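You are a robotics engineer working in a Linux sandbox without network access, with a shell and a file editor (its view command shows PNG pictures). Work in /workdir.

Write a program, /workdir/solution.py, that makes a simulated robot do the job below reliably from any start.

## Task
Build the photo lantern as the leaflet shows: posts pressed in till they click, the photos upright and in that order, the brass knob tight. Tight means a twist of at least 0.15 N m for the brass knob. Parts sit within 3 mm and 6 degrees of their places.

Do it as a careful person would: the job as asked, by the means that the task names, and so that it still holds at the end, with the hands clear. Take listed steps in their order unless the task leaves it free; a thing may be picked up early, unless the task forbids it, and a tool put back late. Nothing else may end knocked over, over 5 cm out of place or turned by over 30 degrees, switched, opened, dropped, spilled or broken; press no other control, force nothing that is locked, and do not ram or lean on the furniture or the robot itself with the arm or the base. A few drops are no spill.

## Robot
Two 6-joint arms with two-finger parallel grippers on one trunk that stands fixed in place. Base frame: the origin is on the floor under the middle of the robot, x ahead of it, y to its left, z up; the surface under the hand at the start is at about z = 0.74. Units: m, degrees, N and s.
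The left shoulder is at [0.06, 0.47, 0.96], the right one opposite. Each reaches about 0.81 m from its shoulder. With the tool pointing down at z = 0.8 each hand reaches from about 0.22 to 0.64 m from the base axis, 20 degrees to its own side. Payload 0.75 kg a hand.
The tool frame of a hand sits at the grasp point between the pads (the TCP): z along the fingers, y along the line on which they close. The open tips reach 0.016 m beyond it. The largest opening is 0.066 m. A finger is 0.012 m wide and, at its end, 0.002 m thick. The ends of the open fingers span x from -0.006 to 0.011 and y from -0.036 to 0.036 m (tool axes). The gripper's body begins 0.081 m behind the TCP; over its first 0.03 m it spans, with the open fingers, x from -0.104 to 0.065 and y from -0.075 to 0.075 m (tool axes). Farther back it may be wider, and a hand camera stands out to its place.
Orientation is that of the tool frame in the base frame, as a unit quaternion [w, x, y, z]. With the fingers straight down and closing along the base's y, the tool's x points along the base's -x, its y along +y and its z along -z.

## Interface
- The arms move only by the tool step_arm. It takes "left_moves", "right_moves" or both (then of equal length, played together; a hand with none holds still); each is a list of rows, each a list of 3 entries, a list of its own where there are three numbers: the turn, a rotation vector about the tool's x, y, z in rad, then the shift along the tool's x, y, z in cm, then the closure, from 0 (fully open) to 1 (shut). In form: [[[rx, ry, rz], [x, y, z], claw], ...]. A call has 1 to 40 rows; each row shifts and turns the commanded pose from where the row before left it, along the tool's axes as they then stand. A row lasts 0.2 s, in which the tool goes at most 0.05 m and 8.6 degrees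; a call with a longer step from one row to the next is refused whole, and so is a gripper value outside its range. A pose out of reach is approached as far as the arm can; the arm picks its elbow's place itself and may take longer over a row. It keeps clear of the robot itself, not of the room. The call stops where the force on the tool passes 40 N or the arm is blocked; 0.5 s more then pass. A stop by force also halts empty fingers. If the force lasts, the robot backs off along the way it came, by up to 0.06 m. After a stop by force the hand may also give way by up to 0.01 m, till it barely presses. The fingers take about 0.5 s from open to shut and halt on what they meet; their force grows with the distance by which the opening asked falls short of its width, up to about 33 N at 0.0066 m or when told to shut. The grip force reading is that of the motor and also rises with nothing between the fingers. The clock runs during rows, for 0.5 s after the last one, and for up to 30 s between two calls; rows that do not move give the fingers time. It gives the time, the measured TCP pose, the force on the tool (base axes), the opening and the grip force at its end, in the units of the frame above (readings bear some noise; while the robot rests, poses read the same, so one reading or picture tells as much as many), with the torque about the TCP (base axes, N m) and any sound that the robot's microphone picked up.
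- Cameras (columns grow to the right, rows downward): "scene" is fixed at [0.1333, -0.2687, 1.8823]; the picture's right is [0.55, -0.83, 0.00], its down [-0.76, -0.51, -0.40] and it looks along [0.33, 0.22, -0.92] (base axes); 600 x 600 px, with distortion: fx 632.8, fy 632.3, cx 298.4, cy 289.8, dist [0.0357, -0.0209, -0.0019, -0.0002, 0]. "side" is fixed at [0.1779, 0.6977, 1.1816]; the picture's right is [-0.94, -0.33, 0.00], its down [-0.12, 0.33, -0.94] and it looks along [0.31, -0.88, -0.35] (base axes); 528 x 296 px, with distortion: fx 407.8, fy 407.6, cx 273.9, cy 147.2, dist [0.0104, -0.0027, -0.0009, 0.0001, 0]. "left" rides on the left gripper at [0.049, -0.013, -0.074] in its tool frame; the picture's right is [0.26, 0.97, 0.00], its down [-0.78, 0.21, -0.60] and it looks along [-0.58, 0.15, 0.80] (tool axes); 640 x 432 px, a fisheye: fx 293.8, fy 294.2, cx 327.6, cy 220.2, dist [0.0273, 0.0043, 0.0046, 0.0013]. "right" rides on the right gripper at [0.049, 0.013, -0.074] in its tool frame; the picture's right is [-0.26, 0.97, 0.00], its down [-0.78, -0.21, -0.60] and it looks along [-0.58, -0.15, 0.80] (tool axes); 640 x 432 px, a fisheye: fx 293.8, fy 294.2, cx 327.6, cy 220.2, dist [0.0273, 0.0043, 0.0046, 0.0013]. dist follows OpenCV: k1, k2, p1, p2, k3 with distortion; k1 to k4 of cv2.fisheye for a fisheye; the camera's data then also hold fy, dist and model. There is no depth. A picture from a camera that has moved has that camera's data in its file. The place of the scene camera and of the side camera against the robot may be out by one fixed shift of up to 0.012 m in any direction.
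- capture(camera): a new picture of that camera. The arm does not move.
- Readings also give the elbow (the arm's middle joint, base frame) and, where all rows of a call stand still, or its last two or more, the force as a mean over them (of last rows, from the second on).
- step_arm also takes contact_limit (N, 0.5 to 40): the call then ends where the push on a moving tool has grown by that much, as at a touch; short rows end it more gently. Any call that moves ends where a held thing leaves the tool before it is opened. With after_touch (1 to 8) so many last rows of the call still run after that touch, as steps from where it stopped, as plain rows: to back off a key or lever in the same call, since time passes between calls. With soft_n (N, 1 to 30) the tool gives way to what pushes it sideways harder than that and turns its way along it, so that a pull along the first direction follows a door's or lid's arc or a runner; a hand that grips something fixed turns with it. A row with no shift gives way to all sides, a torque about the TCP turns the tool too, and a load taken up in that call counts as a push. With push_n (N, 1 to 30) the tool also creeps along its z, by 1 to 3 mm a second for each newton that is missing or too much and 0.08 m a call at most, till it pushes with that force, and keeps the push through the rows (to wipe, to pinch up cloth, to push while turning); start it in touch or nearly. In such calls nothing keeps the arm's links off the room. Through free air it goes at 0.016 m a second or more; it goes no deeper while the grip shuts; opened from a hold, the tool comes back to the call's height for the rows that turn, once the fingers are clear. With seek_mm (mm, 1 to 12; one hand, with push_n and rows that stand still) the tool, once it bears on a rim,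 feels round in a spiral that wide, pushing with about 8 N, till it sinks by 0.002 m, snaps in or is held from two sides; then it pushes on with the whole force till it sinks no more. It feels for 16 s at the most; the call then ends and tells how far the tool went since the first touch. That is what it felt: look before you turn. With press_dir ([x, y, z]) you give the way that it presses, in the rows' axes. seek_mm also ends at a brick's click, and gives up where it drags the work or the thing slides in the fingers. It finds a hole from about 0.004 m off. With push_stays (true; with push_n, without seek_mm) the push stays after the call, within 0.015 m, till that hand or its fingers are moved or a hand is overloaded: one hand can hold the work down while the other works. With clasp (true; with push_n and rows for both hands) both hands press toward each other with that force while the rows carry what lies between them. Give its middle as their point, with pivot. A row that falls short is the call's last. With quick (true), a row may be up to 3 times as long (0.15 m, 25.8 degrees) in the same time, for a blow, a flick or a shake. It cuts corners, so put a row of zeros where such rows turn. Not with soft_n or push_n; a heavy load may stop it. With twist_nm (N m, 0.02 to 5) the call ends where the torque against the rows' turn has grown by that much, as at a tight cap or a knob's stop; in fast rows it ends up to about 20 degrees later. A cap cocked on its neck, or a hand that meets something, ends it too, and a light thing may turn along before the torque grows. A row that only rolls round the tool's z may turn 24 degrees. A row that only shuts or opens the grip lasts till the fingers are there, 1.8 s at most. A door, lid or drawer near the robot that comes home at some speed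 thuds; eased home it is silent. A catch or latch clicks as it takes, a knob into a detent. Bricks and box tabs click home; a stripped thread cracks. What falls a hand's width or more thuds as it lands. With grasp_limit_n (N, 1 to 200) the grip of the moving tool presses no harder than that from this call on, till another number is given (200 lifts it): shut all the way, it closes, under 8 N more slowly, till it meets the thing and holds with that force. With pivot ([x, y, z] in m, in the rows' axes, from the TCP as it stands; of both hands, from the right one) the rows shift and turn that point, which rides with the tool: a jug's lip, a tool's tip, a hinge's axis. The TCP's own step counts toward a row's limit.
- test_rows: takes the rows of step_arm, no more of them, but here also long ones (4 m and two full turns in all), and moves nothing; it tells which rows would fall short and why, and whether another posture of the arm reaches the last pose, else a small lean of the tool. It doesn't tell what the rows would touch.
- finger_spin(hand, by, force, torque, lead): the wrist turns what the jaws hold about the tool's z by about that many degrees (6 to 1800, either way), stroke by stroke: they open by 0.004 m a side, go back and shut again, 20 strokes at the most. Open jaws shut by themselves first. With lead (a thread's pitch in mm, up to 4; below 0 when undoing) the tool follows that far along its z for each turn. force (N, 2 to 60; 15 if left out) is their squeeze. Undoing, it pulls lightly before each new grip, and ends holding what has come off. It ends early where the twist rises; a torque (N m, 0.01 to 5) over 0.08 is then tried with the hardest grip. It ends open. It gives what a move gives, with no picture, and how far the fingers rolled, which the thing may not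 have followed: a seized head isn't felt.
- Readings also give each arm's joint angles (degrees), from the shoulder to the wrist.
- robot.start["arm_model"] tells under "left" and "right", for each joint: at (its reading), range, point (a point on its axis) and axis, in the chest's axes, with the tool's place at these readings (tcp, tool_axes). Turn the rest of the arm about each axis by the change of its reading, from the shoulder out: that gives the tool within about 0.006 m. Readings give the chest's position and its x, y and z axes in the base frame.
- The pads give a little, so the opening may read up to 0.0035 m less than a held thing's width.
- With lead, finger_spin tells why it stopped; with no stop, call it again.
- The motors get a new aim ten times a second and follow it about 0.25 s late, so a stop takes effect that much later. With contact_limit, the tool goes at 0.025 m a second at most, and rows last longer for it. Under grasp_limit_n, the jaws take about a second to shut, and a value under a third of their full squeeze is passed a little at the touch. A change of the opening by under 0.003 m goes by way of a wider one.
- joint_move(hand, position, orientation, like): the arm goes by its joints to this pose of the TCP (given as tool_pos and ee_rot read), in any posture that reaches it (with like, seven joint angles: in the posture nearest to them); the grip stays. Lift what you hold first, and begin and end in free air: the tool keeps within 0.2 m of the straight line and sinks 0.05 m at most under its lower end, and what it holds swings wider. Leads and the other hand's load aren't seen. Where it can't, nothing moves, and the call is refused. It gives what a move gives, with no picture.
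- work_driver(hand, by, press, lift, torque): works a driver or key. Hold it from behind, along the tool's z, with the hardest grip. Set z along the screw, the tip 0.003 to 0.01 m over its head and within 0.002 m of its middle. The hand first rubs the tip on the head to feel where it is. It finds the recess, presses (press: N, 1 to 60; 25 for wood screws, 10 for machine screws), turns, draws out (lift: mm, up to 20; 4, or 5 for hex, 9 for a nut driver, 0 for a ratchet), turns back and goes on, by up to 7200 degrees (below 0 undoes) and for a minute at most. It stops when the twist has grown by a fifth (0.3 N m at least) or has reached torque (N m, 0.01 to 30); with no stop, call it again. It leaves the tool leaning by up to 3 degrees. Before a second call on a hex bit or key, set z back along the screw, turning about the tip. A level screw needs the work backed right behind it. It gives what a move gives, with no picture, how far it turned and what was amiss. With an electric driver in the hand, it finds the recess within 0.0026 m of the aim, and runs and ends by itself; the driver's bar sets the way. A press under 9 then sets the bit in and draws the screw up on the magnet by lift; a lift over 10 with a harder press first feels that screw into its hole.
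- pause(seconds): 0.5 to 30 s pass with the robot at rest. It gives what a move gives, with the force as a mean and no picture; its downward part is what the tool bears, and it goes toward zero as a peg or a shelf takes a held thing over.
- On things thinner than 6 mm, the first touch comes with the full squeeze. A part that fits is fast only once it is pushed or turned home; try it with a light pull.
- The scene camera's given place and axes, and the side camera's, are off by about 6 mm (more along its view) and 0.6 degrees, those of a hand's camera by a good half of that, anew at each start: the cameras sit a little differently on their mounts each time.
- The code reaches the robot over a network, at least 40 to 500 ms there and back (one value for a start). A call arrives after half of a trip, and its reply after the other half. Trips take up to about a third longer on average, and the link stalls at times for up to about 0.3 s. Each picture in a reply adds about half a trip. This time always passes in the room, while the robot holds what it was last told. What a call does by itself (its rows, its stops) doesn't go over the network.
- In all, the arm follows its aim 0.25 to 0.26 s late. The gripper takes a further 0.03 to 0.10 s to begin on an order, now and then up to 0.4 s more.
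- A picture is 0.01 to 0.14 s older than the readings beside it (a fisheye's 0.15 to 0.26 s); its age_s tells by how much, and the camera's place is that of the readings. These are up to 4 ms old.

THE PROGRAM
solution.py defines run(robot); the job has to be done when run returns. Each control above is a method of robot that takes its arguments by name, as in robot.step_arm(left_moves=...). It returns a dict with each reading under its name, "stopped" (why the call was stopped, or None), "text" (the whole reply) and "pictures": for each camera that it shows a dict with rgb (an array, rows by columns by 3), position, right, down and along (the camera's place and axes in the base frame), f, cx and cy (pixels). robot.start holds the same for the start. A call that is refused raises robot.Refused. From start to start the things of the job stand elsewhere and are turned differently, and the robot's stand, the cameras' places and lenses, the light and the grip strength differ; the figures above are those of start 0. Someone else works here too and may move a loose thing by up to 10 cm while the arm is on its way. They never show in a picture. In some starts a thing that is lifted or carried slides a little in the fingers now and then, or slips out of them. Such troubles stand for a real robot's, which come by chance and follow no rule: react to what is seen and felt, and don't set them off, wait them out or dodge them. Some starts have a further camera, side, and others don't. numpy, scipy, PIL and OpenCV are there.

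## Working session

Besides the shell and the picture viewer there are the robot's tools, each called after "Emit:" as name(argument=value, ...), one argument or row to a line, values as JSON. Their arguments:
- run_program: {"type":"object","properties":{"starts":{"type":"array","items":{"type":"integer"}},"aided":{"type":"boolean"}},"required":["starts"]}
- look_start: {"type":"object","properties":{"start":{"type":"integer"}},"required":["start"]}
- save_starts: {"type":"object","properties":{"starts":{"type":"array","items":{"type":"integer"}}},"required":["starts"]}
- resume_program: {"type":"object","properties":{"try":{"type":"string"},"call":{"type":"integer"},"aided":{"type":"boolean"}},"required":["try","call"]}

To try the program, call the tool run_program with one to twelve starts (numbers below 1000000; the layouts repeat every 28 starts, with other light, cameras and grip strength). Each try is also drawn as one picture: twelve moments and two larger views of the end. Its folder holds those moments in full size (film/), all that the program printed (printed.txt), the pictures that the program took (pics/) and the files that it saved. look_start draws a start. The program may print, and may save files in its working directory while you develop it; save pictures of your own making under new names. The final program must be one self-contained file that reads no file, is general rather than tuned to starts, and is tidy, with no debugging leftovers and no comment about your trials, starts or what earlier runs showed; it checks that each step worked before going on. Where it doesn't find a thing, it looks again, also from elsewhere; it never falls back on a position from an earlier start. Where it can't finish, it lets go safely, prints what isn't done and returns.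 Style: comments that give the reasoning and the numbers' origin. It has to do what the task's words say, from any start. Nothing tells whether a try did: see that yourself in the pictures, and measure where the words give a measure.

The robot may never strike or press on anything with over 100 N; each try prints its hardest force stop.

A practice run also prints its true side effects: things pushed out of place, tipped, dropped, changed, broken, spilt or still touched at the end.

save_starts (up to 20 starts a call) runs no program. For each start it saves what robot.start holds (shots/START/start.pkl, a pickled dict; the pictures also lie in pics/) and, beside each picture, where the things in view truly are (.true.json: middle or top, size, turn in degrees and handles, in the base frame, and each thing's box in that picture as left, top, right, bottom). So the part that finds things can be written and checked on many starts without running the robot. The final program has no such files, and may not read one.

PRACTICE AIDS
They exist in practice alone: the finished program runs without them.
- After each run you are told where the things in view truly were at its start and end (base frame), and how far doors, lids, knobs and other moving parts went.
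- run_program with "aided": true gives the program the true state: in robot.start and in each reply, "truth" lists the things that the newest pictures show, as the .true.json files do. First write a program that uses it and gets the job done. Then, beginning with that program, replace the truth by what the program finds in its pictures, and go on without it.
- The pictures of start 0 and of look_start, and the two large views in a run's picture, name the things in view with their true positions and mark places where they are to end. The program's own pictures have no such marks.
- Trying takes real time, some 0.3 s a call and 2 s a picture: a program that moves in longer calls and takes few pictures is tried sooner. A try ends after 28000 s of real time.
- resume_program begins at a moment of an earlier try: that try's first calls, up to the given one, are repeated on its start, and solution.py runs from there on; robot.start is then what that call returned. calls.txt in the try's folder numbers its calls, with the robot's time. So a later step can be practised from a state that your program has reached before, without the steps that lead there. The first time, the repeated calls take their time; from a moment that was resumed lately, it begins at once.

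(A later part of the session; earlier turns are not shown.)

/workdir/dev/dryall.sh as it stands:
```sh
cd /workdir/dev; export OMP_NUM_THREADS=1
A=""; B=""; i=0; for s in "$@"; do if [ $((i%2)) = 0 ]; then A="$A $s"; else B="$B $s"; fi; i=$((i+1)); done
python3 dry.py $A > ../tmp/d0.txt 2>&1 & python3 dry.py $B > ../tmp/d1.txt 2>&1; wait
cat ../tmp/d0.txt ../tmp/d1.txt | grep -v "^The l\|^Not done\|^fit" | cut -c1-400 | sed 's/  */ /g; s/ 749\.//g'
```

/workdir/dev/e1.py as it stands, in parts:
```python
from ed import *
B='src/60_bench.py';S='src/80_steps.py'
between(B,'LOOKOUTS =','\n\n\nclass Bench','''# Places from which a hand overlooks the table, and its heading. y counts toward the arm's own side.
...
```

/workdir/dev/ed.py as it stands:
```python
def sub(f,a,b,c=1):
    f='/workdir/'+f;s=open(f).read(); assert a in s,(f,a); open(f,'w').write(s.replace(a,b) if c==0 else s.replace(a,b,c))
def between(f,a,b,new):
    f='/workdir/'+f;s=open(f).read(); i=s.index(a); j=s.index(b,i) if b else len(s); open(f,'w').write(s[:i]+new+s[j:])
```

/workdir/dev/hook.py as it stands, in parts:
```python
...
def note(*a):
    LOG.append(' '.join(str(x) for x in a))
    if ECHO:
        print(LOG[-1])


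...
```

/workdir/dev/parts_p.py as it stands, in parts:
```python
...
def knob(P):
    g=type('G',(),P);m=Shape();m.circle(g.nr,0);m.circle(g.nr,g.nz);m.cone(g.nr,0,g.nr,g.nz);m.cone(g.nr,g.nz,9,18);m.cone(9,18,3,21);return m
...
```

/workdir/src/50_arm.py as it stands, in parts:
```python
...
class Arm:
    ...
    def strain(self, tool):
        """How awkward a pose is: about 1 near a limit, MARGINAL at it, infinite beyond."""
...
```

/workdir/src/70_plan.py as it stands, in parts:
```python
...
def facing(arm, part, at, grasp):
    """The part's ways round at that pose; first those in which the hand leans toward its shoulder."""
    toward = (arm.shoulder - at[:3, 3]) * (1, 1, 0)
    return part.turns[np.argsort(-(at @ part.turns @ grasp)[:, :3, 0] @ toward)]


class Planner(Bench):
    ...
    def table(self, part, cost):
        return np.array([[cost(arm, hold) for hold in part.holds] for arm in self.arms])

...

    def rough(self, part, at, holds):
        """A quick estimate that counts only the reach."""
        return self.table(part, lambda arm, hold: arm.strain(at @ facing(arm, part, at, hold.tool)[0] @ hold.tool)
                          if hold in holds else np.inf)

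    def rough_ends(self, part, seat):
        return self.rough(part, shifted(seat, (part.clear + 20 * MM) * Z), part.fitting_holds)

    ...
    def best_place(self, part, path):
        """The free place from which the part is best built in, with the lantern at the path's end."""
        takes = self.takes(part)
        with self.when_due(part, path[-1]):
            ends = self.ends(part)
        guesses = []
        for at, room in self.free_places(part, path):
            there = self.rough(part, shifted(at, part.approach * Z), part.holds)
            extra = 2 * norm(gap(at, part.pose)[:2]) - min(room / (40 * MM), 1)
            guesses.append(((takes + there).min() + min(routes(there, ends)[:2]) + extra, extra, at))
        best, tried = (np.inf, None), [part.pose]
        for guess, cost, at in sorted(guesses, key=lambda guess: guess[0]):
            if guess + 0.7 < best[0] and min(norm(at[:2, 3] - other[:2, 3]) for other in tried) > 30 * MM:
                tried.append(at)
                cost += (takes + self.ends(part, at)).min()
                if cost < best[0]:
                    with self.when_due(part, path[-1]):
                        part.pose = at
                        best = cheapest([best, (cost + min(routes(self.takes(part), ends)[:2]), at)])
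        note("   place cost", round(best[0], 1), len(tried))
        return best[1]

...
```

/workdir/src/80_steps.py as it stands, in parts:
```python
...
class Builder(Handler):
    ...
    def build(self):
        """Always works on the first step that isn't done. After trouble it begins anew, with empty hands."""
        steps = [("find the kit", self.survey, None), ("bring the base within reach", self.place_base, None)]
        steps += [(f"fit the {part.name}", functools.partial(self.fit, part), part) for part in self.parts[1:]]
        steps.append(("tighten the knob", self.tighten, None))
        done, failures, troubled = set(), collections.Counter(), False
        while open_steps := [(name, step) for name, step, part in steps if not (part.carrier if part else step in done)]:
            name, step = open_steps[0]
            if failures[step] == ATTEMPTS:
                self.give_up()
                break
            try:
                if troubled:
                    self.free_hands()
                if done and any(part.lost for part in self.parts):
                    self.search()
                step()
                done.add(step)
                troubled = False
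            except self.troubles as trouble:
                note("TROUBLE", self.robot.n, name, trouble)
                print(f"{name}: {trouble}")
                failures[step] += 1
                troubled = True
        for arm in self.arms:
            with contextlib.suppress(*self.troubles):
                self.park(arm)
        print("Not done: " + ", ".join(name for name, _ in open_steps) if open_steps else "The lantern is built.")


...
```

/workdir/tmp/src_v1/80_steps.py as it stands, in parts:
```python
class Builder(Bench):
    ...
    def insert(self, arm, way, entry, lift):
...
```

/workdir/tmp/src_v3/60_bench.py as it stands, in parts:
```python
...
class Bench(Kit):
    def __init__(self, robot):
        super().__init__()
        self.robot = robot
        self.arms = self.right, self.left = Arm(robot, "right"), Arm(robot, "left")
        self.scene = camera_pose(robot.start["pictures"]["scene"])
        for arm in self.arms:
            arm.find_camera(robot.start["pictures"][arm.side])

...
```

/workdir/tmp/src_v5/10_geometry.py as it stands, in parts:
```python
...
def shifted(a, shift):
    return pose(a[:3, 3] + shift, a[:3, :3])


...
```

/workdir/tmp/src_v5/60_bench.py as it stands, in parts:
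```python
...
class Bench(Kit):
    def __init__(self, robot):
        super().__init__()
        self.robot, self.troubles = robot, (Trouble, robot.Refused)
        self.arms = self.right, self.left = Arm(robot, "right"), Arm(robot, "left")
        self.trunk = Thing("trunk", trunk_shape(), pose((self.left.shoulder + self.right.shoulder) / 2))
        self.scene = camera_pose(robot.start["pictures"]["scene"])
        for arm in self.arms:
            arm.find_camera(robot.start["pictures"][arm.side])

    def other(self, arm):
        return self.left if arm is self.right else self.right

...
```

```bash
cd /workdir/dev && export OMP_NUM_THREADS=1 && cat > /tmp/e.py <<'E'
import sys; sys.path.insert(0,'/workdir/dev')
from ed import *
between('src/70_plan.py','    def rough(self','    def rough_ends','''    def rough(self, part, at, holds, sides=1):
        """A quick estimate that counts only the reach, from the first of so many sides that can be reached."""
        def cost(arm, hold):
            ways = facing(arm, part, at, hold.tool)[::len(part.turns) // sides] if hold in holds else []
            return next(filter(np.isfinite, (arm.strain(at @ way @ hold.tool) for way in ways)), np.inf)

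        return self.table(part, cost)

''')
sub('src/70_plan.py','shifted(at, part.approach * Z), part.holds)','shifted(at, part.approach * Z), part.holds, 4)')
E
python3 /tmp/e.py; cd ..; timeout 575 bash dev/dryall.sh 19 22 27 8 10 11 12 13 14 15 17 24 21 25
```

```text
19 t 708 cpu 64 SPOT 8.39 (([320., -24.]), -14, ['deck', 'cowl']) | MOVE deck [339. 140.] [321. 171.] 0 0 | MOVE cowl [276. -30.] [325. 421. 740.] 0 0 | close up 8.2 ('right', ([ 318., -125., 1037.]), 0) | MOVE knob [ 268. -113.] [ 289. -203.] 0 0
27 t 670 cpu 49 SPOT 14.37 (([362., -24.]), -14, ['votive']) | MOVE votive [417. 56.] [389. 85.] 0 0 | MOVE votive [389. 85.] [ 447. -389. 740.] 0 0
10 t 665 cpu 56 SPOT 9.52 (([320., -24.]), -14, ['deck']) | MOVE deck [320. 101.] [320. 165.] 0 0 | MOVE votive [561. 11.] [ 294. -160.] 0 0 | close up 8.2 ('right', ([ 318., -125., 1037.]), 0)
12 t 679 cpu 57 SPOT 6.01 (([320., -0.]), -14, ['knob']) | MOVE knob [340. -64.] [ 444. -335. 740.] 0 0 | close up 8.7 ('right', ([195., -23., 983.]), 0) | close up 8.2 ('right', ([ 319., -100., 1037.]), 0)
14 t 656 cpu 47 SPOT 8.31 (([366., -24.]), -14, []) | close up 9.7 ('right', ([247., 10., 983.]), 0) | MOVE knob [468. -60.] [ 494. -185.] 0 0
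17 t 674 cpu 50 TAKES {'whi': 2.1} | SPOT 11.97 (([366., -24.]), -14, ['knob', 'votive']) | MOVE knob [339. -91.] [ 494. -235.] 0 0 | MOVE votive [ 418. -118.] [ 344. -135.] 0 0 | close up 9.4 ('right', ([247., 10., 982.]), 0)
21 t 675 cpu 51 SPOT 11.36 (([359., -24.]), -14, ['roof', 'knob']) | MOVE roof [340. 29.] [570. 416. 740.] 0 0 | MOVE knob [ 426. -100.] [ 484. -208.] 0 0 | close up 9.6 ('right', ([240., 10., 982.]), 0)
22 t 715 cpu 62 TAKES {'whi': 2.1} | SPOT 14.74 (([366., 48.]), 0, ['roof']) | MOVE roof [ 335. -111.] [ 394. -460. 740.] 0 0 | MOVE knob [ 442. -193.] [ 320. -160.] 0 0 | MOVE knob [ 320. -160.] [369. 215.] 0 0 | travel left 0.27 0.1 -0.0059 29 [0.03 0.03]
8 t 684 cpu 41 SPOT 9.66 (([366., -24.]), -14, ['roof']) | MOVE roof [339. -91.] [ 394. -435. 740.] 0 0
11 t 726 cpu 50 SPOT 11.31 (([364., -24.]), -14, ['cowl', 'votive']) | MOVE cowl [333. 45.] [550. 455. 740.] 0 0 | MOVE votive [ 321. -106.] [ 513. -219.] 0 0
13 t 671 cpu 52 TAKES {'whi': 2.1} | SPOT 7.72 (([366., 72.]), 0, []) | MOVE knob [336. -33.] [544. 390. 740.] 0 0 | MOVE votive [399. -28.] [420. 190.] 0 0
15 t 653 cpu 57 SPOT 6.72 (([320., 48.]), -7, ['knob']) | MOVE knob [312. 60.] [320. 565. 740.] 0 0 | close up 8.2 ('right', ([ 313., -52., 1038.]), 0) | close up 9.6 ('right', ([196., 30., 982.]), 0)
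24 t 673 cpu 41 SPOT 10.86 (([366., -24.]), -14, ['roof']) | MOVE roof [362. -91.] [ 369. -360. 740.] 0 0 | close up 9.7 ('right', ([247., 11., 982.]), 0)
25 t 686 cpu 61 SPOT 7.61 (([320., 24.]), -14, ['cowl', 'knob']) | MOVE cowl [343. 77.] [544. 465. 740.] 0 0 | MOVE knob [283. -10.] [269. 190.] 0 0 | close up 8.5 ('right', ([195., -0., 982.]), 0) | close up 8.2 ('right', ([ 318., -77., 1037.]), 0)
```

```bash
cd /workdir && cat > src/00_header.py <<'E'
"""Builds the photo lantern: base, four posts, votive, four photos, deck, roof, cowl and brass knob.

The parts fit within about a millimetre, while the arms are soft and err by several. So nothing rests
on the readings alone. Every thing has a model of its edges, and each picture is fitted with all of them:
the project board and its grid give the frame, and the same fit tells where the parts lie, how a held
part sits in the fingers, and how far the arm truly is from its readings.

The base is first slid to where both hands reach over it. Then each part is taken, looked at in the
fingers, set over its place by sight, felt in by force, and checked: a post by its click, the knob by its
twist, the others by sight. After any trouble the hands are freed, whatever has been moved or has slipped
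is looked for again, and the step begins anew.
"""
E
cat > /tmp/e.py <<'E'
import sys; sys.path.insert(0,'/workdir/dev')
from ed import *
sub('src/60_bench.py','''        self.robot, self.troubles = robot, (Trouble, robot.Refused)
''','''        self.robot = robot
        # A picture with nothing of use in it can make the arithmetic fail. That step is tried again like any other.
        self.troubles = Trouble, robot.Refused, ArithmeticError, LookupError, ValueError, cv2.error
''')
sub('src/80_steps.py','note("TROUBLE", self.robot.n, name, trouble)','note("TROUBLE", self.robot.n, name, trouble, "" if isinstance(trouble, Trouble) else traceback.format_exc())')
E
python3 /tmp/e.py; python3 build.py dev; cat dev/brief.sh dev/span.sh
```

```text
2504 lines
grep -E "TRUTH|TROUBLE|MOVE|close [a-z]+ \[|Error|line " $1/log.txt | sed 's/array//g; s/np.float64//g; s/  */ /g; s/[][(),]//g; s/\. / /g; s/0\././g; s/TRUTH/T/; s/MOVE \([a-z]*\).* \([0-9]* [0-9]*\)$/MOVE \2/; s/ close [a-z]*[^{]*//; s/ False//; s/\.0: /0:/g; s/TROUBLE/!/; s/the //; s/  */ /g' | cut -c1-60 | uniq | tr '\n' ';' | cut -c1-${2:-1800}; echo
# span.sh RUN FROM TO : brief log between two TROUBLE numbers
sed -n "/TROUBLE $2 /,/TROUBLE $3 /p" /workdir/runs/$1/log.txt | grep -vE "travel|sink|settled|twist|stroke" | sed 's/array//g; s/np.float64//g; s/look \(.\) \[[^]]*\] \[[^]]*\]/\1/; s/ t[0-9]* / /; s/[0-9.]*s$//; s/[0-9.]*s seen.*//; s/; the commanded.*//; s/  */ /g; s/[][(),]//g; s/\. / /g; s/0\././g' | tr '\n' ';' | cut -c1-${4:-2500}; echo
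```

Emit:
run_program(
  starts=[19,21,26,27,46,50,51,53],
)

```text
start 19: the program ran to its end; ended at 1526 s after 714 calls; force stops 0; side effects: none; picture: runs/026_start19/film.png
truly, at the start (base frame, m): weighted lantern base middle [0.51, 0.0, 0.764], turned -14.0 degrees; flameless votive middle [0.326, -0.264, 0.782], turned -102.0 degrees; spring photo middle [0.443, 0.169, 0.799], turned -91.0 degrees; summer photo middle [0.56, 0.292, 0.799], turned -91.0 degrees; autumn photo middle [0.445, 0.294, 0.799], turned -91.0 degrees; winter photo middle [0.558, 0.167, 0.799], turned -91.0 degrees; roof deck middle [0.339, 0.14, 0.78], turned -62.0 degrees; pitched roof middle [0.441, -0.357, 0.763], turned 3.0 degrees; roof cowl middle [0.276, -0.03, 0.755], turned 104.0 degrees; grooved post middle [0.552, -0.108, 0.812], turned -91.0 degrees; grooved post middle [0.551, -0.168, 0.812], turned -91.0 degrees; grooved post middle [0.55, -0.228, 0.812], turned -91.0 degrees; grooved post middle [0.549, -0.288, 0.812], turned -91.0 degrees; brass knob middle [0.268, -0.113, 0.759], turned 134.0 degrees; yellow baby t-shirt middle [0.503, -0.878, 0.765], its own corners (two of the hem, then the upper outer ends) [[0.459, -0.857, 0.746], [0.491, -0.861, 0.747], [0.441, -0.848, 0.748], [0.534, -0.932, 0.746]], the middle of its top edge [0.511, -0.809, 0.747], 28% lying open; linen basket middle [0.495, -0.87, 0.757], turned -90.0 degrees
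truly, at the end (base frame, m): weighted lantern base middle [0.311, -0.008, 0.764], turned -15.0 degrees; flameless votive middle [0.311, -0.008, 0.807], turned -45.0 degrees; spring photo middle [0.355, -0.02, 0.829], turned -105.0 degrees; summer photo middle [0.323, 0.036, 0.829], turned -15.0 degrees; autumn photo middle [0.268, 0.004, 0.829], turned -105.0 degrees; winter photo middle [0.299, -0.052, 0.829], turned -15.0 degrees; roof deck middle [0.311, -0.008, 0.912], turned -16.0 degrees; pitched roof middle [0.311, -0.008, 0.908], turned 74.0 degrees; roof cowl middle [0.311, -0.008, 0.931], turned 73.0 degrees; grooved post middle [0.366, 0.024, 0.828], turned -16.0 degrees; grooved post middle [0.279, 0.047, 0.828], turned -16.0 degrees; grooved post middle [0.342, -0.063, 0.828], turned -16.0 degrees; grooved post middle [0.256, -0.039, 0.828], turned -15.0 degrees; brass knob middle [0.311, -0.008, 0.948], turned 134.0 degrees; yellow baby t-shirt middle [0.503, -0.878, 0.765], its own corners (two of the hem, then the upper outer ends) [[0.459, -0.857, 0.746], [0.491, -0.861, 0.747], [0.441, -0.848, 0.748], [0.534, -0.932, 0.746]], the middle of its top edge [0.511, -0.809, 0.747], 28% lying open; linen basket middle [0.495, -0.87, 0.757], turned -90.0 degrees
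fit the votive: the votive isn't where it was
The lantern is built.
real 2238 cpu 236 MB 334

start 21: the program ran to its end; ended at 5678 s after 1908 calls; force stops 0; side effects: none; picture: runs/026_start21/film.png
truly, at the start (base frame, m): weighted lantern base middle [0.54, -0.016, 0.764], turned -173.0 degrees; flameless votive middle [0.362, -0.168, 0.782], turned -105.0 degrees; spring photo middle [0.487, 0.117, 0.799], turned -91.0 degrees; summer photo middle [0.604, 0.241, 0.799], turned -91.0 degrees; autumn photo middle [0.489, 0.242, 0.799], turned -91.0 degrees; winter photo middle [0.602, 0.116, 0.799], turned -91.0 degrees; roof deck middle [0.377, 0.287, 0.78], turned -50.0 degrees; pitched roof middle [0.34, 0.029, 0.766], turned 31.0 degrees; roof cowl middle [0.33, -0.273, 0.755], turned -151.0 degrees; grooved post middle [0.596, -0.159, 0.812], turned -91.0 degrees; grooved post middle [0.596, -0.219, 0.812], turned -91.0 degrees; grooved post middle [0.595, -0.279, 0.812], turned -91.0 degrees; grooved post middle [0.594, -0.339, 0.812], turned -91.0 degrees; brass knob middle [0.426, -0.1, 0.759], turned -120.0 degrees; lantern project board middle [0.463, -0.033, 0.751], turned -91.0 degrees; lantern leaflet middle [0.769, -0.017, 0.873], turned -86.0 degrees
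truly, at the end (base frame, m): weighted lantern base middle [0.355, -0.028, 0.764], turned 167.0 degrees; flameless votive middle [0.355, -0.028, 0.807], turned -59.0 degrees; spring photo middle [0.399, -0.039, 0.829], turned -103.0 degrees; summer photo middle [0.366, 0.015, 0.829], turned -13.0 degrees; autumn photo middle [0.441, 0.23, 0.763], turned 0.0 degrees; winter photo middle [0.599, 0.117, 0.799], turned -91.0 degrees; roof deck middle [0.375, 0.287, 0.78], turned -50.0 degrees; pitched roof middle [0.572, 0.416, 0.757], turned 90.0 degrees; roof cowl middle [0.33, -0.273, 0.755], turned -151.0 degrees; grooved post middle [0.409, 0.005, 0.828], turned -14.0 degrees; grooved post middle [0.322, 0.026, 0.828], turned -14.0 degrees; grooved post middle [0.388, -0.082, 0.828], turned -13.0 degrees; grooved post middle [0.301, -0.062, 0.828], turned -13.0 degrees; brass knob middle [0.486, -0.207, 0.759], turned -91.0 degrees; yellow baby t-shirt middle [0.553, -0.928, 0.765], its own corners (two of the hem, then the upper outer ends) [[0.509, -0.907, 0.746], [0.541, -0.911, 0.747], [0.491, -0.898, 0.748], [0.584, -0.982, 0.746]], the middle of its top edge [0.561, -0.859, 0.747], 28% lying open; linen basket middle [0.545, -0.92, 0.757], turned -90.0 degrees
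fit the orange photo: stopped in row 14 (left hand): the held thing left the tool; the commanded pose is now the measured one
fit the orange photo: the orange photo sticks
fit the orange photo: the orange photo sticks
fit the orange photo: the fingers didn't close on the orange photo
fit the orange photo: the orange photo isn't where it was
fit the orange photo: the orange photo isn't where it was
fit the orange photo: the fingers didn't close on the orange photo
fit the orange photo: the fingers didn't close on the orange photo
fit the orange photo: the orange photo isn't where it was
fit the orange photo: the orange photo isn't where it was
Not done: fit the orange photo, fit the white photo, fit the deck, fit the roof, fit the cowl, fit the knob, tighten the knob
real 7505 cpu 2122 MB 538

start 26: the program ran to its end; ended at 1483 s after 702 calls; force stops 0; side effects: none; picture: runs/026_start26/film.png
truly, at the start (base frame, m): weighted lantern base middle [0.416, -0.012, 0.764], turned -88.0 degrees; flameless votive middle [0.302, 0.072, 0.782], turned -180.0 degrees; spring photo middle [0.442, 0.165, 0.799], turned -90.0 degrees; summer photo middle [0.557, 0.29, 0.799], turned -90.0 degrees; autumn photo middle [0.442, 0.29, 0.799], turned -90.0 degrees; winter photo middle [0.557, 0.165, 0.799], turned -90.0 degrees; roof deck middle [0.343, 0.308, 0.78], turned 52.0 degrees; pitched roof middle [0.425, -0.158, 0.766], turned -119.0 degrees; roof cowl middle [0.351, -0.301, 0.755], turned 41.0 degrees; grooved post middle [0.555, -0.11, 0.812], turned -90.0 degrees; grooved post middle [0.555, -0.17, 0.812], turned -90.0 degrees; grooved post middle [0.555, -0.23, 0.812], turned -90.0 degrees; grooved post middle [0.555, -0.29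, 0.812], turned -90.0 degrees; brass knob middle [0.669, -0.252, 0.75], turned 99.0 degrees; yellow baby t-shirt middle [0.503, -0.878, 0.765], its own corners (two of the hem, then the upper outer ends) [[0.459, -0.857, 0.746], [0.491, -0.861, 0.747], [0.441, -0.848, 0.748], [0.534, -0.932, 0.746]], the middle of its top edge [0.511, -0.809, 0.747], 28% lying open; lantern project board middle [0.42, 0.015, 0.751], turned -90.0 degrees
truly, at the end (base frame, m): weighted lantern base middle [0.33, -0.022, 0.764], turned -92.0 degrees; flameless votive middle [0.33, -0.022, 0.807], turned 116.0 degrees; spring photo middle [0.375, -0.024, 0.829], turned -92.0 degrees; summer photo middle [0.332, 0.023, 0.829], turned -2.0 degrees; autumn photo middle [0.285, -0.02, 0.829], turned -92.0 degrees; winter photo middle [0.328, -0.067, 0.829], turned -2.0 degrees; roof deck middle [0.33, -0.022, 0.912], turned -3.0 degrees; pitched roof middle [0.331, -0.022, 0.908], turned -93.0 degrees; roof cowl middle [0.33, -0.022, 0.931], turned 96.0 degrees; grooved post middle [0.377, 0.021, 0.828], turned -3.0 degrees; grooved post middle [0.287, 0.025, 0.828], turned -3.0 degrees; grooved post middle [0.373, -0.069, 0.828], turned -3.0 degrees; grooved post middle [0.283, -0.065, 0.828], turned -3.0 degrees; brass knob middle [0.33, -0.022, 0.948], turned 130.0 degrees; yellow baby t-shirt middle [0.503, -0.878, 0.765], its own corners (two of the hem, then the upper outer ends) [[0.459, -0.857, 0.746], [0.491, -0.861, 0.747], [0.441, -0.848, 0.748], [0.534, -0.932, 0.746]], the middle of its top edge [0.511, -0.809, 0.747], 28% lying open; linen basket middle [0.495, -0.87, 0.757], turned -90.0 degrees
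fit the roof: the roof isn't where it was
The lantern is built.
real 2213 cpu 230 MB 355

start 27: the program ran to its end; ended at 1392 s after 731 calls; force stops 0; side effects: none; picture: runs/026_start27/film.png
truly, at the start (base frame, m): weighted lantern base middle [0.373, -0.078, 0.764], turned -95.0 degrees; flameless votive middle [0.417, 0.056, 0.782], turned 142.0 degrees; spring photo middle [0.485, 0.162, 0.799], turned -89.0 degrees; summer photo middle [0.597, 0.289, 0.799], turned -89.0 degrees; autumn photo middle [0.482, 0.287, 0.799], turned -89.0 degrees; winter photo middle [0.6, 0.164, 0.799], turned -89.0 degrees; roof deck middle [0.366, 0.219, 0.78], turned -89.0 degrees; pitched roof middle [0.403, -0.217, 0.766], turned -171.0 degrees; roof cowl middle [0.612, -0.008, 0.755], turned 125.0 degrees; grooved post middle [0.604, -0.111, 0.812], turned -89.0 degrees; grooved post middle [0.605, -0.171, 0.812], turned -89.0 degrees; grooved post middle [0.607, -0.231, 0.812], turned -89.0 degrees; grooved post middle [0.608, -0.291, 0.812], turned -89.0 degrees; brass knob middle [0.527, -0.112, 0.759], turned 1.0 degrees; lantern project board middle [0.466, 0.011, 0.751], turned -89.0 degrees; yellow baby t-shirt middle [0.554, -0.878, 0.765], its own corners (two of the hem, then the upper outer ends) [[0.509, -0.857, 0.746], [0.541, -0.861, 0.747], [0.492, -0.848, 0.748], [0.584, -0.932, 0.746]], the middle of its top edge [0.561, -0.809, 0.747], 28% lying open
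truly, at the end (base frame, m): weighted lantern base middle [0.366, 0.063, 0.764], turned -84.0 degrees; flameless votive middle [0.366, 0.063, 0.807], turned 104.0 degrees; spring photo middle [0.411, 0.068, 0.829], turned -83.0 degrees; summer photo middle [0.361, 0.108, 0.829], turned 7.0 degrees; autumn photo middle [0.322, 0.058, 0.829], turned -84.0 degrees; winter photo middle [0.371, 0.018, 0.829], turned 6.0 degrees; roof deck middle [0.366, 0.063, 0.912], turned -175.0 degrees; pitched roof middle [0.367, 0.064, 0.908], turned -175.0 degrees; roof cowl middle [0.366, 0.063, 0.931], turned -170.0 degrees; grooved post middle [0.406, 0.113, 0.828], turned 6.0 degrees; grooved post middle [0.316, 0.103, 0.828], turned 5.0 degrees; grooved post middle [0.416, 0.023, 0.828], turned -84.0 degrees; grooved post middle [0.326, 0.013, 0.828], turned 6.0 degrees; brass knob middle [0.366, 0.063, 0.948], turned -87.0 degrees; yellow baby t-shirt middle [0.554, -0.878, 0.765], its own corners (two of the hem, then the upper outer ends) [[0.509, -0.857, 0.746], [0.541, -0.861, 0.747], [0.492, -0.848, 0.748], [0.584, -0.932, 0.746]], the middle of its top edge [0.561, -0.809, 0.747], 28% lying open; linen basket middle [0.545, -0.87, 0.757], turned -90.0 degrees
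The lantern is built.
real 2226 cpu 232 MB 332

start 46: the program ran to its end; ended at 1467 s after 695 calls; force stops 0; side effects: none; picture: runs/026_start46/film.png
truly, at the start (base frame, m): weighted lantern base middle [0.407, -0.028, 0.764], turned 137.0 degrees; flameless votive middle [0.624, 0.021, 0.782], turned 150.0 degrees; spring photo middle [0.492, 0.115, 0.799], turned -90.0 degrees; summer photo middle [0.607, 0.24, 0.799], turned -90.0 degrees; autumn photo middle [0.492, 0.24, 0.799], turned -90.0 degrees; winter photo middle [0.607, 0.115, 0.799], turned -90.0 degrees; roof deck middle [0.359, 0.133, 0.78], turned 88.0 degrees; pitched roof middle [0.359, -0.293, 0.766], turned 92.0 degrees; roof cowl middle [0.712, -0.364, 0.746], turned -52.0 degrees; grooved post middle [0.605, -0.16, 0.812], turned -90.0 degrees; grooved post middle [0.605, -0.22, 0.812], turned -90.0 degrees; grooved post middle [0.605, -0.28, 0.812], turned -90.0 degrees; grooved post middle [0.605, -0.34, 0.812], turned -90.0 degrees; brass knob middle [0.476, -0.359, 0.759], turned 38.0 degrees; lantern project board middle [0.47, -0.035, 0.751], turned -90.0 degrees
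truly, at the end (base frame, m): weighted lantern base middle [0.368, -0.026, 0.764], turned 173.0 degrees; flameless votive middle [0.368, -0.027, 0.807], turned -67.0 degrees; spring photo middle [0.413, -0.032, 0.829], turned -97.0 degrees; summer photo middle [0.373, 0.018, 0.829], turned -7.0 degrees; autumn photo middle [0.323, -0.021, 0.829], turned -97.0 degrees; winter photo middle [0.363, -0.071, 0.829], turned -7.0 degrees; roof deck middle [0.367, -0.027, 0.912], turned 82.0 degrees; pitched roof middle [0.368, -0.026, 0.908], turned 172.0 degrees; roof cowl middle [0.368, -0.026, 0.931], turned 10.0 degrees; grooved post middle [0.418, 0.013, 0.828], turned -7.0 degrees; grooved post middle [0.328, 0.024, 0.828], turned -7.0 degrees; grooved post middle [0.407, -0.076, 0.828], turned -7.0 degrees; grooved post middle [0.318, -0.066, 0.828], turned -7.0 degrees; brass knob middle [0.367, -0.027, 0.947], turned -123.0 degrees; yellow baby t-shirt middle [0.553, -0.928, 0.765], its own corners (two of the hem, then the upper outer ends) [[0.509, -0.907, 0.746], [0.541, -0.911, 0.747], [0.491, -0.898, 0.748], [0.584, -0.982, 0.746]], the middle of its top edge [0.561, -0.859, 0.747], 28% lying open; linen basket middle [0.545, -0.92, 0.757], turned -90.0 degrees
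fit the knob: stopped in row 12 (right hand): the held thing left the tool; the commanded pose is now the measured one
The lantern is built.
real 2229 cpu 209 MB 362

start 50: the program ran to its end; ended at 1515 s after 721 calls; force stops 0; side effects: none; picture: runs/026_start50/film.png
truly, at the start (base frame, m): weighted lantern base middle [0.56, -0.042, 0.764], turned -52.0 degrees; flameless votive middle [0.539, 0.156, 0.782], turned -104.0 degrees; spring photo middle [0.492, 0.115, 0.799], turned -90.0 degrees; summer photo middle [0.607, 0.24, 0.799], turned -90.0 degrees; autumn photo middle [0.492, 0.24, 0.799], turned -90.0 degrees; winter photo middle [0.607, 0.115, 0.799], turned -90.0 degrees; roof deck middle [0.399, 0.253, 0.78], turned -103.0 degrees; pitched roof middle [0.335, -0.111, 0.766], turned -91.0 degrees; roof cowl middle [0.638, -0.434, 0.746], turned 65.0 degrees; grooved post middle [0.605, -0.16, 0.812], turned -90.0 degrees; grooved post middle [0.605, -0.22, 0.812], turned -90.0 degrees; grooved post middle [0.605, -0.28, 0.812], turned -90.0 degrees; grooved post middle [0.605, -0.34, 0.812], turned -90.0 degrees; brass knob middle [0.442, -0.193, 0.759], turned 79.0 degrees; lantern project board middle [0.47, -0.035, 0.751], turned -90.0 degrees
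truly, at the end (base frame, m): weighted lantern base middle [0.369, 0.059, 0.764], turned -78.0 degrees; flameless votive middle [0.369, 0.058, 0.807], turned 179.0 degrees; spring photo middle [0.413, 0.068, 0.829], turned -78.0 degrees; summer photo middle [0.36, 0.103, 0.829], turned 12.0 degrees; autumn photo middle [0.324, 0.05, 0.829], turned -78.0 degrees; winter photo middle [0.378, 0.015, 0.829], turned 12.0 degrees; roof deck middle [0.369, 0.059, 0.912], turned -169.0 degrees; pitched roof middle [0.369, 0.059, 0.908], turned 12.0 degrees; roof cowl middle [0.369, 0.059, 0.931], turned -164.0 degrees; grooved post middle [0.403, 0.113, 0.828], turned 12.0 degrees; grooved post middle [0.315, 0.094, 0.828], turned 12.0 degrees; grooved post middle [0.422, 0.025, 0.828], turned -78.0 degrees; grooved post middle [0.334, 0.006, 0.828], turned 12.0 degrees; brass knob middle [0.369, 0.059, 0.947], turned -80.0 degrees; yellow baby t-shirt middle [0.554, -0.928, 0.765], its own corners (two of the hem, then the upper outer ends) [[0.509, -0.907, 0.746], [0.541, -0.911, 0.747], [0.492, -0.898, 0.748], [0.584, -0.982, 0.746]], the middle of its top edge [0.561, -0.859, 0.747], 28% lying open; linen basket middle [0.545, -0.92, 0.757], turned -90.0 degrees
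The lantern is built.
real 2259 cpu 229 MB 335

start 51: the program ran to its end; ended at 1425 s after 742 calls; force stops 0; side effects: none; picture: runs/026_start51/film.png
truly, at the start (base frame, m): weighted lantern base middle [0.341, 0.081, 0.764], turned -9.0 degrees; flameless votive middle [0.324, -0.078, 0.782], turned 164.0 degrees; spring photo middle [0.442, 0.165, 0.799], turned -90.0 degrees; summer photo middle [0.557, 0.29, 0.799], turned -90.0 degrees; autumn photo middle [0.442, 0.29, 0.799], turned -90.0 degrees; winter photo middle [0.557, 0.165, 0.799], turned -90.0 degrees; roof deck middle [0.321, 0.243, 0.78], turned 14.0 degrees; pitched roof middle [0.458, -0.312, 0.766], turned 175.0 degrees; roof cowl middle [0.361, -0.311, 0.755], turned 4.0 degrees; grooved post middle [0.555, -0.11, 0.812], turned -90.0 degrees; grooved post middle [0.555, -0.17, 0.812], turned -90.0 degrees; grooved post middle [0.555, -0.23, 0.812], turned -90.0 degrees; grooved post middle [0.555, -0.29, 0.812], turned -90.0 degrees; brass knob middle [0.671, -0.23, 0.75], turned -165.0 degrees; yellow baby t-shirt middle [0.503, -0.878, 0.765], its own corners (two of the hem, then the upper outer ends) [[0.459, -0.857, 0.746], [0.491, -0.861, 0.747], [0.441, -0.848, 0.748], [0.534, -0.932, 0.746]], the middle of its top edge [0.511, -0.809, 0.747], 28% lying open; linen basket middle [0.495, -0.87, 0.757], turned -90.0 degrees
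truly, at the end (base frame, m): weighted lantern base middle [0.335, -0.014, 0.764], turned -15.0 degrees; flameless votive middle [0.335, -0.014, 0.807], turned 150.0 degrees; spring photo middle [0.379, -0.026, 0.829], turned -105.0 degrees; summer photo middle [0.347, 0.029, 0.829], turned -15.0 degrees; autumn photo middle [0.292, -0.003, 0.829], turned -105.0 degrees; winter photo middle [0.323, -0.058, 0.829], turned -15.0 degrees; roof deck middle [0.335, -0.014, 0.912], turned -16.0 degrees; pitched roof middle [0.335, -0.014, 0.908], turned -106.0 degrees; roof cowl middle [0.335, -0.014, 0.931], turned 45.0 degrees; grooved post middle [0.39, 0.018, 0.828], turned -16.0 degrees; grooved post middle [0.303, 0.041, 0.828], turned -16.0 degrees; grooved post middle [0.367, -0.069, 0.828], turned -16.0 degrees; grooved post middle [0.28, -0.046, 0.828], turned -15.0 degrees; brass knob middle [0.335, -0.014, 0.947], turned 100.0 degrees; yellow baby t-shirt middle [0.503, -0.878, 0.765], its own corners (two of the hem, then the upper outer ends) [[0.459, -0.857, 0.746], [0.491, -0.861, 0.747], [0.441, -0.848, 0.748], [0.534, -0.932, 0.746]], the middle of its top edge [0.511, -0.809, 0.747], 28% lying open; linen basket middle [0.495, -0.87, 0.757], turned -90.0 degrees
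The lantern is built.
real 2208 cpu 226 MB 337

start 53: the program ran to its end; ended at 1371 s after 726 calls; force stops 0; side effects: none; picture: runs/026_start53/film.png
truly, at the start (base frame, m): weighted lantern base middle [0.505, 0.013, 0.764], turned -19.0 degrees; flameless votive middle [0.283, -0.291, 0.782], turned -174.0 degrees; spring photo middle [0.442, 0.165, 0.799], turned -90.0 degrees; summer photo middle [0.557, 0.29, 0.799], turned -90.0 degrees; autumn photo middle [0.442, 0.29, 0.799], turned -90.0 degrees; winter photo middle [0.557, 0.165, 0.799], turned -90.0 degrees; roof deck middle [0.354, 0.345, 0.78], turned -6.0 degrees; pitched roof middle [0.34, -0.198, 0.766], turned -90.0 degrees; roof cowl middle [0.343, 0.077, 0.755], turned -122.0 degrees; grooved post middle [0.555, -0.11, 0.812], turned -90.0 degrees; grooved post middle [0.555, -0.17, 0.812], turned -90.0 degrees; grooved post middle [0.555, -0.23, 0.812], turned -90.0 degrees; grooved post middle [0.555, -0.29, 0.812], turned -90.0 degrees; brass knob middle [0.283, -0.01, 0.759], turned 92.0 degrees; yellow baby t-shirt middle [0.503, -0.878, 0.765], its own corners (two of the hem, then the upper outer ends) [[0.459, -0.857, 0.746], [0.491, -0.861, 0.747], [0.441, -0.848, 0.748], [0.534, -0.932, 0.746]], the middle of its top edge [0.511, -0.809, 0.747], 28% lying open; linen basket middle [0.495, -0.87, 0.757], turned -90.0 degrees
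truly, at the end (base frame, m): weighted lantern base middle [0.315, 0.021, 0.764], turned -14.0 degrees; flameless votive middle [0.316, 0.022, 0.807], turned -143.0 degrees; spring photo middle [0.359, 0.01, 0.829], turned -104.0 degrees; summer photo middle [0.326, 0.064, 0.829], turned -14.0 degrees; autumn photo middle [0.272, 0.032, 0.829], turned -104.0 degrees; winter photo middle [0.304, -0.023, 0.829], turned -14.0 degrees; roof deck middle [0.314, 0.022, 0.912], turned -14.0 degrees; pitched roof middle [0.315, 0.022, 0.908], turned -14.0 degrees; roof cowl middle [0.315, 0.022, 0.931], turned -91.0 degrees; grooved post middle [0.369, 0.054, 0.828], turned -14.0 degrees; grooved post middle [0.282, 0.076, 0.828], turned -14.0 degrees; grooved post middle [0.348, -0.033, 0.828], turned -15.0 degrees; grooved post middle [0.26, -0.012, 0.828], turned -14.0 degrees; brass knob middle [0.314, 0.022, 0.948], turned -6.0 degrees; yellow baby t-shirt middle [0.503, -0.878, 0.765], its own corners (two of the hem, then the upper outer ends) [[0.459, -0.857, 0.746], [0.491, -0.861, 0.747], [0.441, -0.848, 0.748], [0.534, -0.932, 0.746]], the middle of its top edge [0.511, -0.809, 0.747], 28% lying open; linen basket middle [0.495, -0.87, 0.757], turned -90.0 degrees
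The lantern is built.
real 2142 cpu 240 MB 338
```

```bash
cd /workdir; for s in 19 26 27 46 50 51 53; do echo $s $(grep twist runs/026_start$s/log.txt | awk '{print $2}' | tr '\n' ' ') $(grep -c SLID runs/026_start$s/log.txt); done; grep -n TROUBLE runs/026_start21/log.txt | cut -c1-80; grep -n -A70 "PART orange" runs/026_start21/log.txt | head -120 | grep -v travel | cut -c1-170 | sed 's/  */ /g'
```

```text
19 0.19 0.17 0.21 0.22 0.28 2
26 0.16 0.18 0.17 0.15 0.18 0.21 0.21 0.17 0.1 0.18 0.21 0
27 0.07 0.13 0.16 0.16 0.18 0.17 0.21 0.21 0.13 0.16 0.19 0.21 2
46 0.12 0.14 0.18 0.14 0.11 0.18 0.18 0.15 0.14 0.19 0.16 0.25 0.23 0.24 1
50 0.2 0.18 0.19 0.2 0.23 0.25 0.25 2
51 0.09 0.14 0.15 0.15 0.14 0.19 0.2 0.23 0.23 0.25 3
53 0.13 0.11 0.14 0.16 0.18 0.19 0.16 0.18 0.24 0.24 0.25 0
235:TROUBLE 379 fit the orange photo stopped in row 14 (left hand): the held thi
516:TROUBLE 609 fit the orange photo the orange photo sticks 
570:TROUBLE 705 fit the orange photo the orange photo sticks 
599:TROUBLE 751 fit the orange photo the fingers didn't close on the orange phot
846:TROUBLE 934 fit the orange photo the orange photo isn't where it was 
1109:TROUBLE 1134 fit the orange photo the orange photo isn't where it was 
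1362:TROUBLE 1328 fit the orange photo the fingers didn't close on the orange ph
1615:TROUBLE 1527 fit the orange photo the fingers didn't close on the orange ph
1865:TROUBLE 1716 fit the orange photo the orange photo isn't where it was 
2117:TROUBLE 1904 fit the orange photo the orange photo isn't where it was 
225:PART orange photo 0.21
226-TAKE orange photo ('left', 10) 359
229- #362 t673 look l [-0.4 0.1 0.1] [-0. 0.1 0.1] 0.62 ORA=0.68/103 1.0s
230- #365 t678 look l [-0.4 0.1 -0.6] [ 0.1 0.1 -0. ] 0.65 ORA=0.68/231 1.1s
231- width 0.0028
232- #377 t694 look l [ 0.3 -0.1 0.5] [-0.1 -0.2 0. ] ORA=0.69/147 0.68 1.3s SLID [ 0.8 -0.4 6. ] [ 0.2 -1.1 0.4]
233-BRING orange photo 0.23 0.0
235-TROUBLE 379 fit the orange photo stopped in row 14 (left hand): the held thing left the tool; the commanded pose is now the measured one 
237- close up 9.6 ('left', array([255., 346., 855.]), np.float64(0.1))
239- #386 t720 look l [-0.1 0.3 -0.5] [0. 0.1 0. ] 0.62 0.1s
240- close orange photo [244. 268. 790.] {np.float64(0.0): 0.29, np.float64(10.0): 0.25}
241- close up 3.9 ('left', array([282., 257., 847.]), np.float64(0.2))
243- #389 t731 look l [ 0.3 -0.4 -0.3] [-0.1 0. -0.2] 0.74 0.1s
244- close orange photo [244. 340. 790.] {np.float64(0.0): 0.16, np.float64(10.0): 0.14}
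245- found orange photo 0.16 [244. 340. 790.] 0
246- close up 9.5 ('right', array([ 255., -528., 849.]), np.float64(0.1))
248- #392 t740 look r [-0.3 0.1 -0.1] [0. 0.1 0.1] 0.00 0.0s
249- close orange photo [ 241. -516. 790.] {np.float64(0.0): 0.48}
250- close up 4.7 ('right', array([ 271., -493., 843.]), np.float64(0.2))
252- #395 t751 look r [ 0.3 0.3 -0.1] [ 0. -0. -0.] 0.73 0.0s
253- close orange photo [ 244. -515. 792.] {np.float64(0.0): 0.27}
254- found orange photo 0.27 [ 244. -515. 792.] 2
255- close up 6.3 ('left', array([263., 175., 855.]), np.float64(0.1))
257- #398 t763 look l [ 0. -0.3 0.2] [-0.1 -0. -0. ] 0.56 0.1s
258- close orange photo [244. 428. 790.] {np.float64(0.0): 0.28}
259- close up 4.1 ('left', array([280., 445., 847.]), np.float64(0.2))
261- #401 t773 look l [-0.1 0.2 0.1] [-0. 0. -0.] 0.52 boa:0.31/122 0.1s
262- close orange photo [458. 62. 799.] {np.float64(0.0): 0.22}
263- found orange photo 0.22 [458. 62. 799.] 0
265- #404 t786 look r [0.1 0.3 0.4] [ 0.1 -0. 0. ] 0.64 0.1s
266- close up 9.5 ('right', array([ 265., -611., 849.]), np.float64(0.1))
268- #407 t794 look r [-0.4 -0.3 -0.2] [-0. 0. -0.] 0.00 0.0s
269- close orange photo [ 243. -594. 791.] {np.float64(10.0): 0.27}
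270- close up 4.0 ('right', array([ 272., -572., 844.]), np.float64(0.0))
272- #410 t804 look r [-0.1 0.1 -0. ] [-0. 0. -0.] 0.00 0.0s
273- close orange photo [ 119. -612. 790.] {np.float64(0.0): 0.2, np.float64(10.0): 0.18}
274- found orange photo 0.2 [ 119. -612. 790.] 0
275- close up 9.6 ('right', array([ 264., -688., 849.]), np.float64(0.1))
277- #413 t816 look r [ 0.2 -0.2 0.1] [-0. 0. 0.] 0.00 0.0s
278- close orange photo [ 405. -673. 790.] {np.float64(10.0): 0.29, np.float64(0.0): 0.32}
279- close up 3.7 ('right', array([ 388., -641., 843.]), np.float64(0.2))
281- #416 t824 look r [0. 0.1 0.4] [-0. -0. 0.] 0.00 0.0s
282- close orange photo [ 406. -673. 790.] {np.float64(0.0): 0.21, np.float64(10.0): 0.18}
283- found orange photo 0.21 [ 406. -673. 790.] 2
284- close up 9.6 ('right', array([ 264., -738., 849.]), np.float64(0.1))
286- #419 t834 look r [ 0.1 -0.2 -0. ] [-0. -0. -0.] 0.00 0.0s
287- close orange photo [ 246. -594. 792.] {np.float64(10.0): 0.23, np.float64(0.0): 0.26}
288- close up 4.0 ('right', array([ 275., -572., 845.]), np.float64(0.0))
290- #422 t843 look r [-0.1 0.1 0.1] [0. 0. 0.] 0.00 0.0s
291- close orange photo [ 247. -593. 791.] {np.float64(0.0): 0.19}
292- found orange photo 0.19 [ 247. -593. 791.] 2
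294- #425 t853 look l [ 0.1 -0.2 0.7] [ 0. -0.1 0. ] 0.57 0.1s
295- close up 29.7 ('left', array([637., 650., 931.]), np.float64(18.9))
--
484:PART orange photo 0.23
485-TAKE orange photo ('left', 10) 564
487- #566 t1346 look l [-0.2 0.4 -0.2] [ 0. 0. -0.1] 0.63 ora:0.39/121 ORA=0.48/112 1.2s
488- #570 t1353 look l [-0.3 -0. -0.5] [ 0.2 0.1 -0. ] 0.63 ora:0.39/226 ORA=0.45/212 1.3s
489- width 0.0028
490- #575 t1360 look l [ 0. -0.4 0.4] [-0.1 -0. 0. ] ORA=0.61/117 0.65 1.2s SLID [-2.2 0.7 21.9] [-1.6 -1.9 1.1]
491-BRING orange photo 0.59 0.0
493- #578 t1367 look l [ 0. 0.3 -0.3] [ 0. -0. -0.] ORA=0.65/117 0.62 BAS=0.65/447 1.6s seen [0. 0.2 1.4] [ 0.1 0.1 -0.1]
494- close up 5.4 ('right', array([134., -26., 979.]), 0)
496- #581 t1378 look r [ 0.2 0.1 -0.6] [-0.1 0. -0. ] 0.62 ORA=0.40/149 1.2s seen [ 0.6 -0.2 0. ] [ 0. 0.5 -0.2]
497- #584 t1382 look l [-0. 0.1 -0.1] [-0.1 -0. 0. ] ORA=0.65/117 0.62 BAS=0.66/473 1.5s seen [-0.5 0.2 0. ] [ 0.1 0.2 -0. ]
498- close up 3.3 ('right', array([134., -27., 979.]), 0)
499- #586 t1385 look r [0.3 1.1 0. ] [0.1 0. 0. ] 0.60 ORA=0.44/137 1.1s seen [ 0.2 -0.1 0.3] [ 0. 0.1 -0. ]
500- #588 settled True [ 0.4 0.2 104.4] [ 0.2 0.1 -0.1] [ 5.1 -8.3 1.7] 
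501- #589 sink 101.0 [ 0.9 -0.3 98.9] [-0. 0. -0.1] [-0.2 0.5 1.2] 
502- #590 sink 95.9 [ 0.2 0.1 94.3] [0. 0. 0.1] [ 0.4 -2.3 2.4] 
503- #591 sink 79.3 [-2.5 1.1 88.7] [0.8 0.9 0.3] [ 3.6 -5.4 4.2] 
504- #593 t1394 look l [ 0.3 -0.2 -0.2] [-0.1 -0.1 -0.1] ORA=0.56/119 0.63 BAS=0.65/521 1.5s seen [-0.4 0.2 0.1] [ 0.9 -1.2 -0.1]
505- close up 3.4 ('right', array([134., -26., 979.]), 0)
506- #595 t1397 look r [ 0.3 0.7 -0.7] [ 0. -0. -0.] 0.61 pos:0.32/29 ORA=0.55/131 1.2s SLID [ -2.9 0.8 -21.5] [ 0.1 1.6 -0.4]
507- #597 sink 94.9 [ -4.8 0.8 108.8] [1.4 1.4 0.4] [ 3.8 -4.2 7.7] 
508- #599 t1402 look l [-0. -0.1 0.2] [-0. 0. 0.] ORA=0.50/134 0.62 BAS=0.65/520 1.7s SLID [ 2.1 -2.2 13.9] [ 0.3 -3. 1. ]
509- close up 3.3 ('right', array([134., -26., 979.]), 0)
510- #601 t1405 look r [ 0.2 0.1 -0.4] [-0. 0. 0.] 0.61 pos:0.39/32 ORA=0.52/129 1.2s SLID [ -3.2 1.5 -14.7] [ 0.4 1.7 -0.2]
511- #603 sink 95.0 [ -2.2 2.4 102.3] [0.8 0.7 0.1] [-2.2 3.2 2.7] 
512- #604 sink 80.0 [ -7.5 4.9 102.2] [2.2 1.9 0.4] [ 3.6 -1.1 19.8] 
513- #606 t1414 look l [0.1 0.1 0. ] [-0. -0. -0.] ORA=0.62/131 0.63 BAS=0.65/535 1.7s SLID [ 3.4 -1.4 19.3] [1.4 0.5 0.1]
514- close up 3.5 ('right', array([135., -25., 978.]), 0)
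515- #608 t1417 look r [ 0.1 0.2 -0.8] [-0.1 -0.1 -0. ] 0.60 pos:0.37/29 ORA=0.45/123 1.2s seen [0.4 0.1 2. ] [ 0.2 0.9 -0.2]
516-TROUBLE 609 fit the orange photo the orange photo sticks 
517- #613 t1425 look l [ 0.2 -0.3 0.4] [-0.1 0. 0. ] ORA=0.61/139 0.64 1.1s seen [-0.3 0.2 0.1] [-0.1 0. 0. ]
518-BRING orange photo 0.05 0.0
520- #616 t1432 look l [-0.4 -0. -0.1] [-0. -0. 0.] ORA=0.63/135 0.67 1.1s seen [-0. 0. 0.1] [-0.1 0. -0.1]
521- close up 9.5 ('right', array([319., 100., 945.]), 0)
523- #619 t1438 look r [-0. 0.2 0.1] [0.1 0.1 0.1] 0.59 ORA=0.38/94 1.1s seen [ 0.5 -0.6 0.2] [-0.1 0.1 -0.1]
524- #622 t1441 look l [-0.4 0.3 -0.4] [0.1 0. 0. ] ORA=0.59/135 0.66 1.1s seen [-0.3 0.6 0.1] [ 0.1 0.2 -0.1]
525- close up 7.9 ('right', array([319., 101., 951.]), 0)
526- #624 t1444 look r [0.7 0.7 0.2] [ 0.1 -0. -0. ] 0.59 ORA=0.51/94 1.0s seen [ 0.3 -0.4 0.4] [ 0. 0. -0.]
527- #633 settled False [-1.6 -0.1 14.9] [-0.2 0. -0.1] [-2.6 2.6 -0.7] 
528- #634 sink 12.0 [-0.9 -0.8 11.6] [-0.1 -0. -0.3] [ 1.7 -0.4 1.7] 
529- #635 sink 8.6 [ 0.1 -0.3 7.7] [-0.1 -0. -0.3] [2.5 0.2 1.9] 
530- #636 sink 4.0 [ 0.8 -0.9 3.8] [-0. -0.2 -0. ] [ 1.1 -0.9 1.3] 
531- #637 sink 0.7 [ 0.8 0.1 -0.1] [ 0.1 -0.2 -0.1] [0.9 0.1 1.8] 
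```

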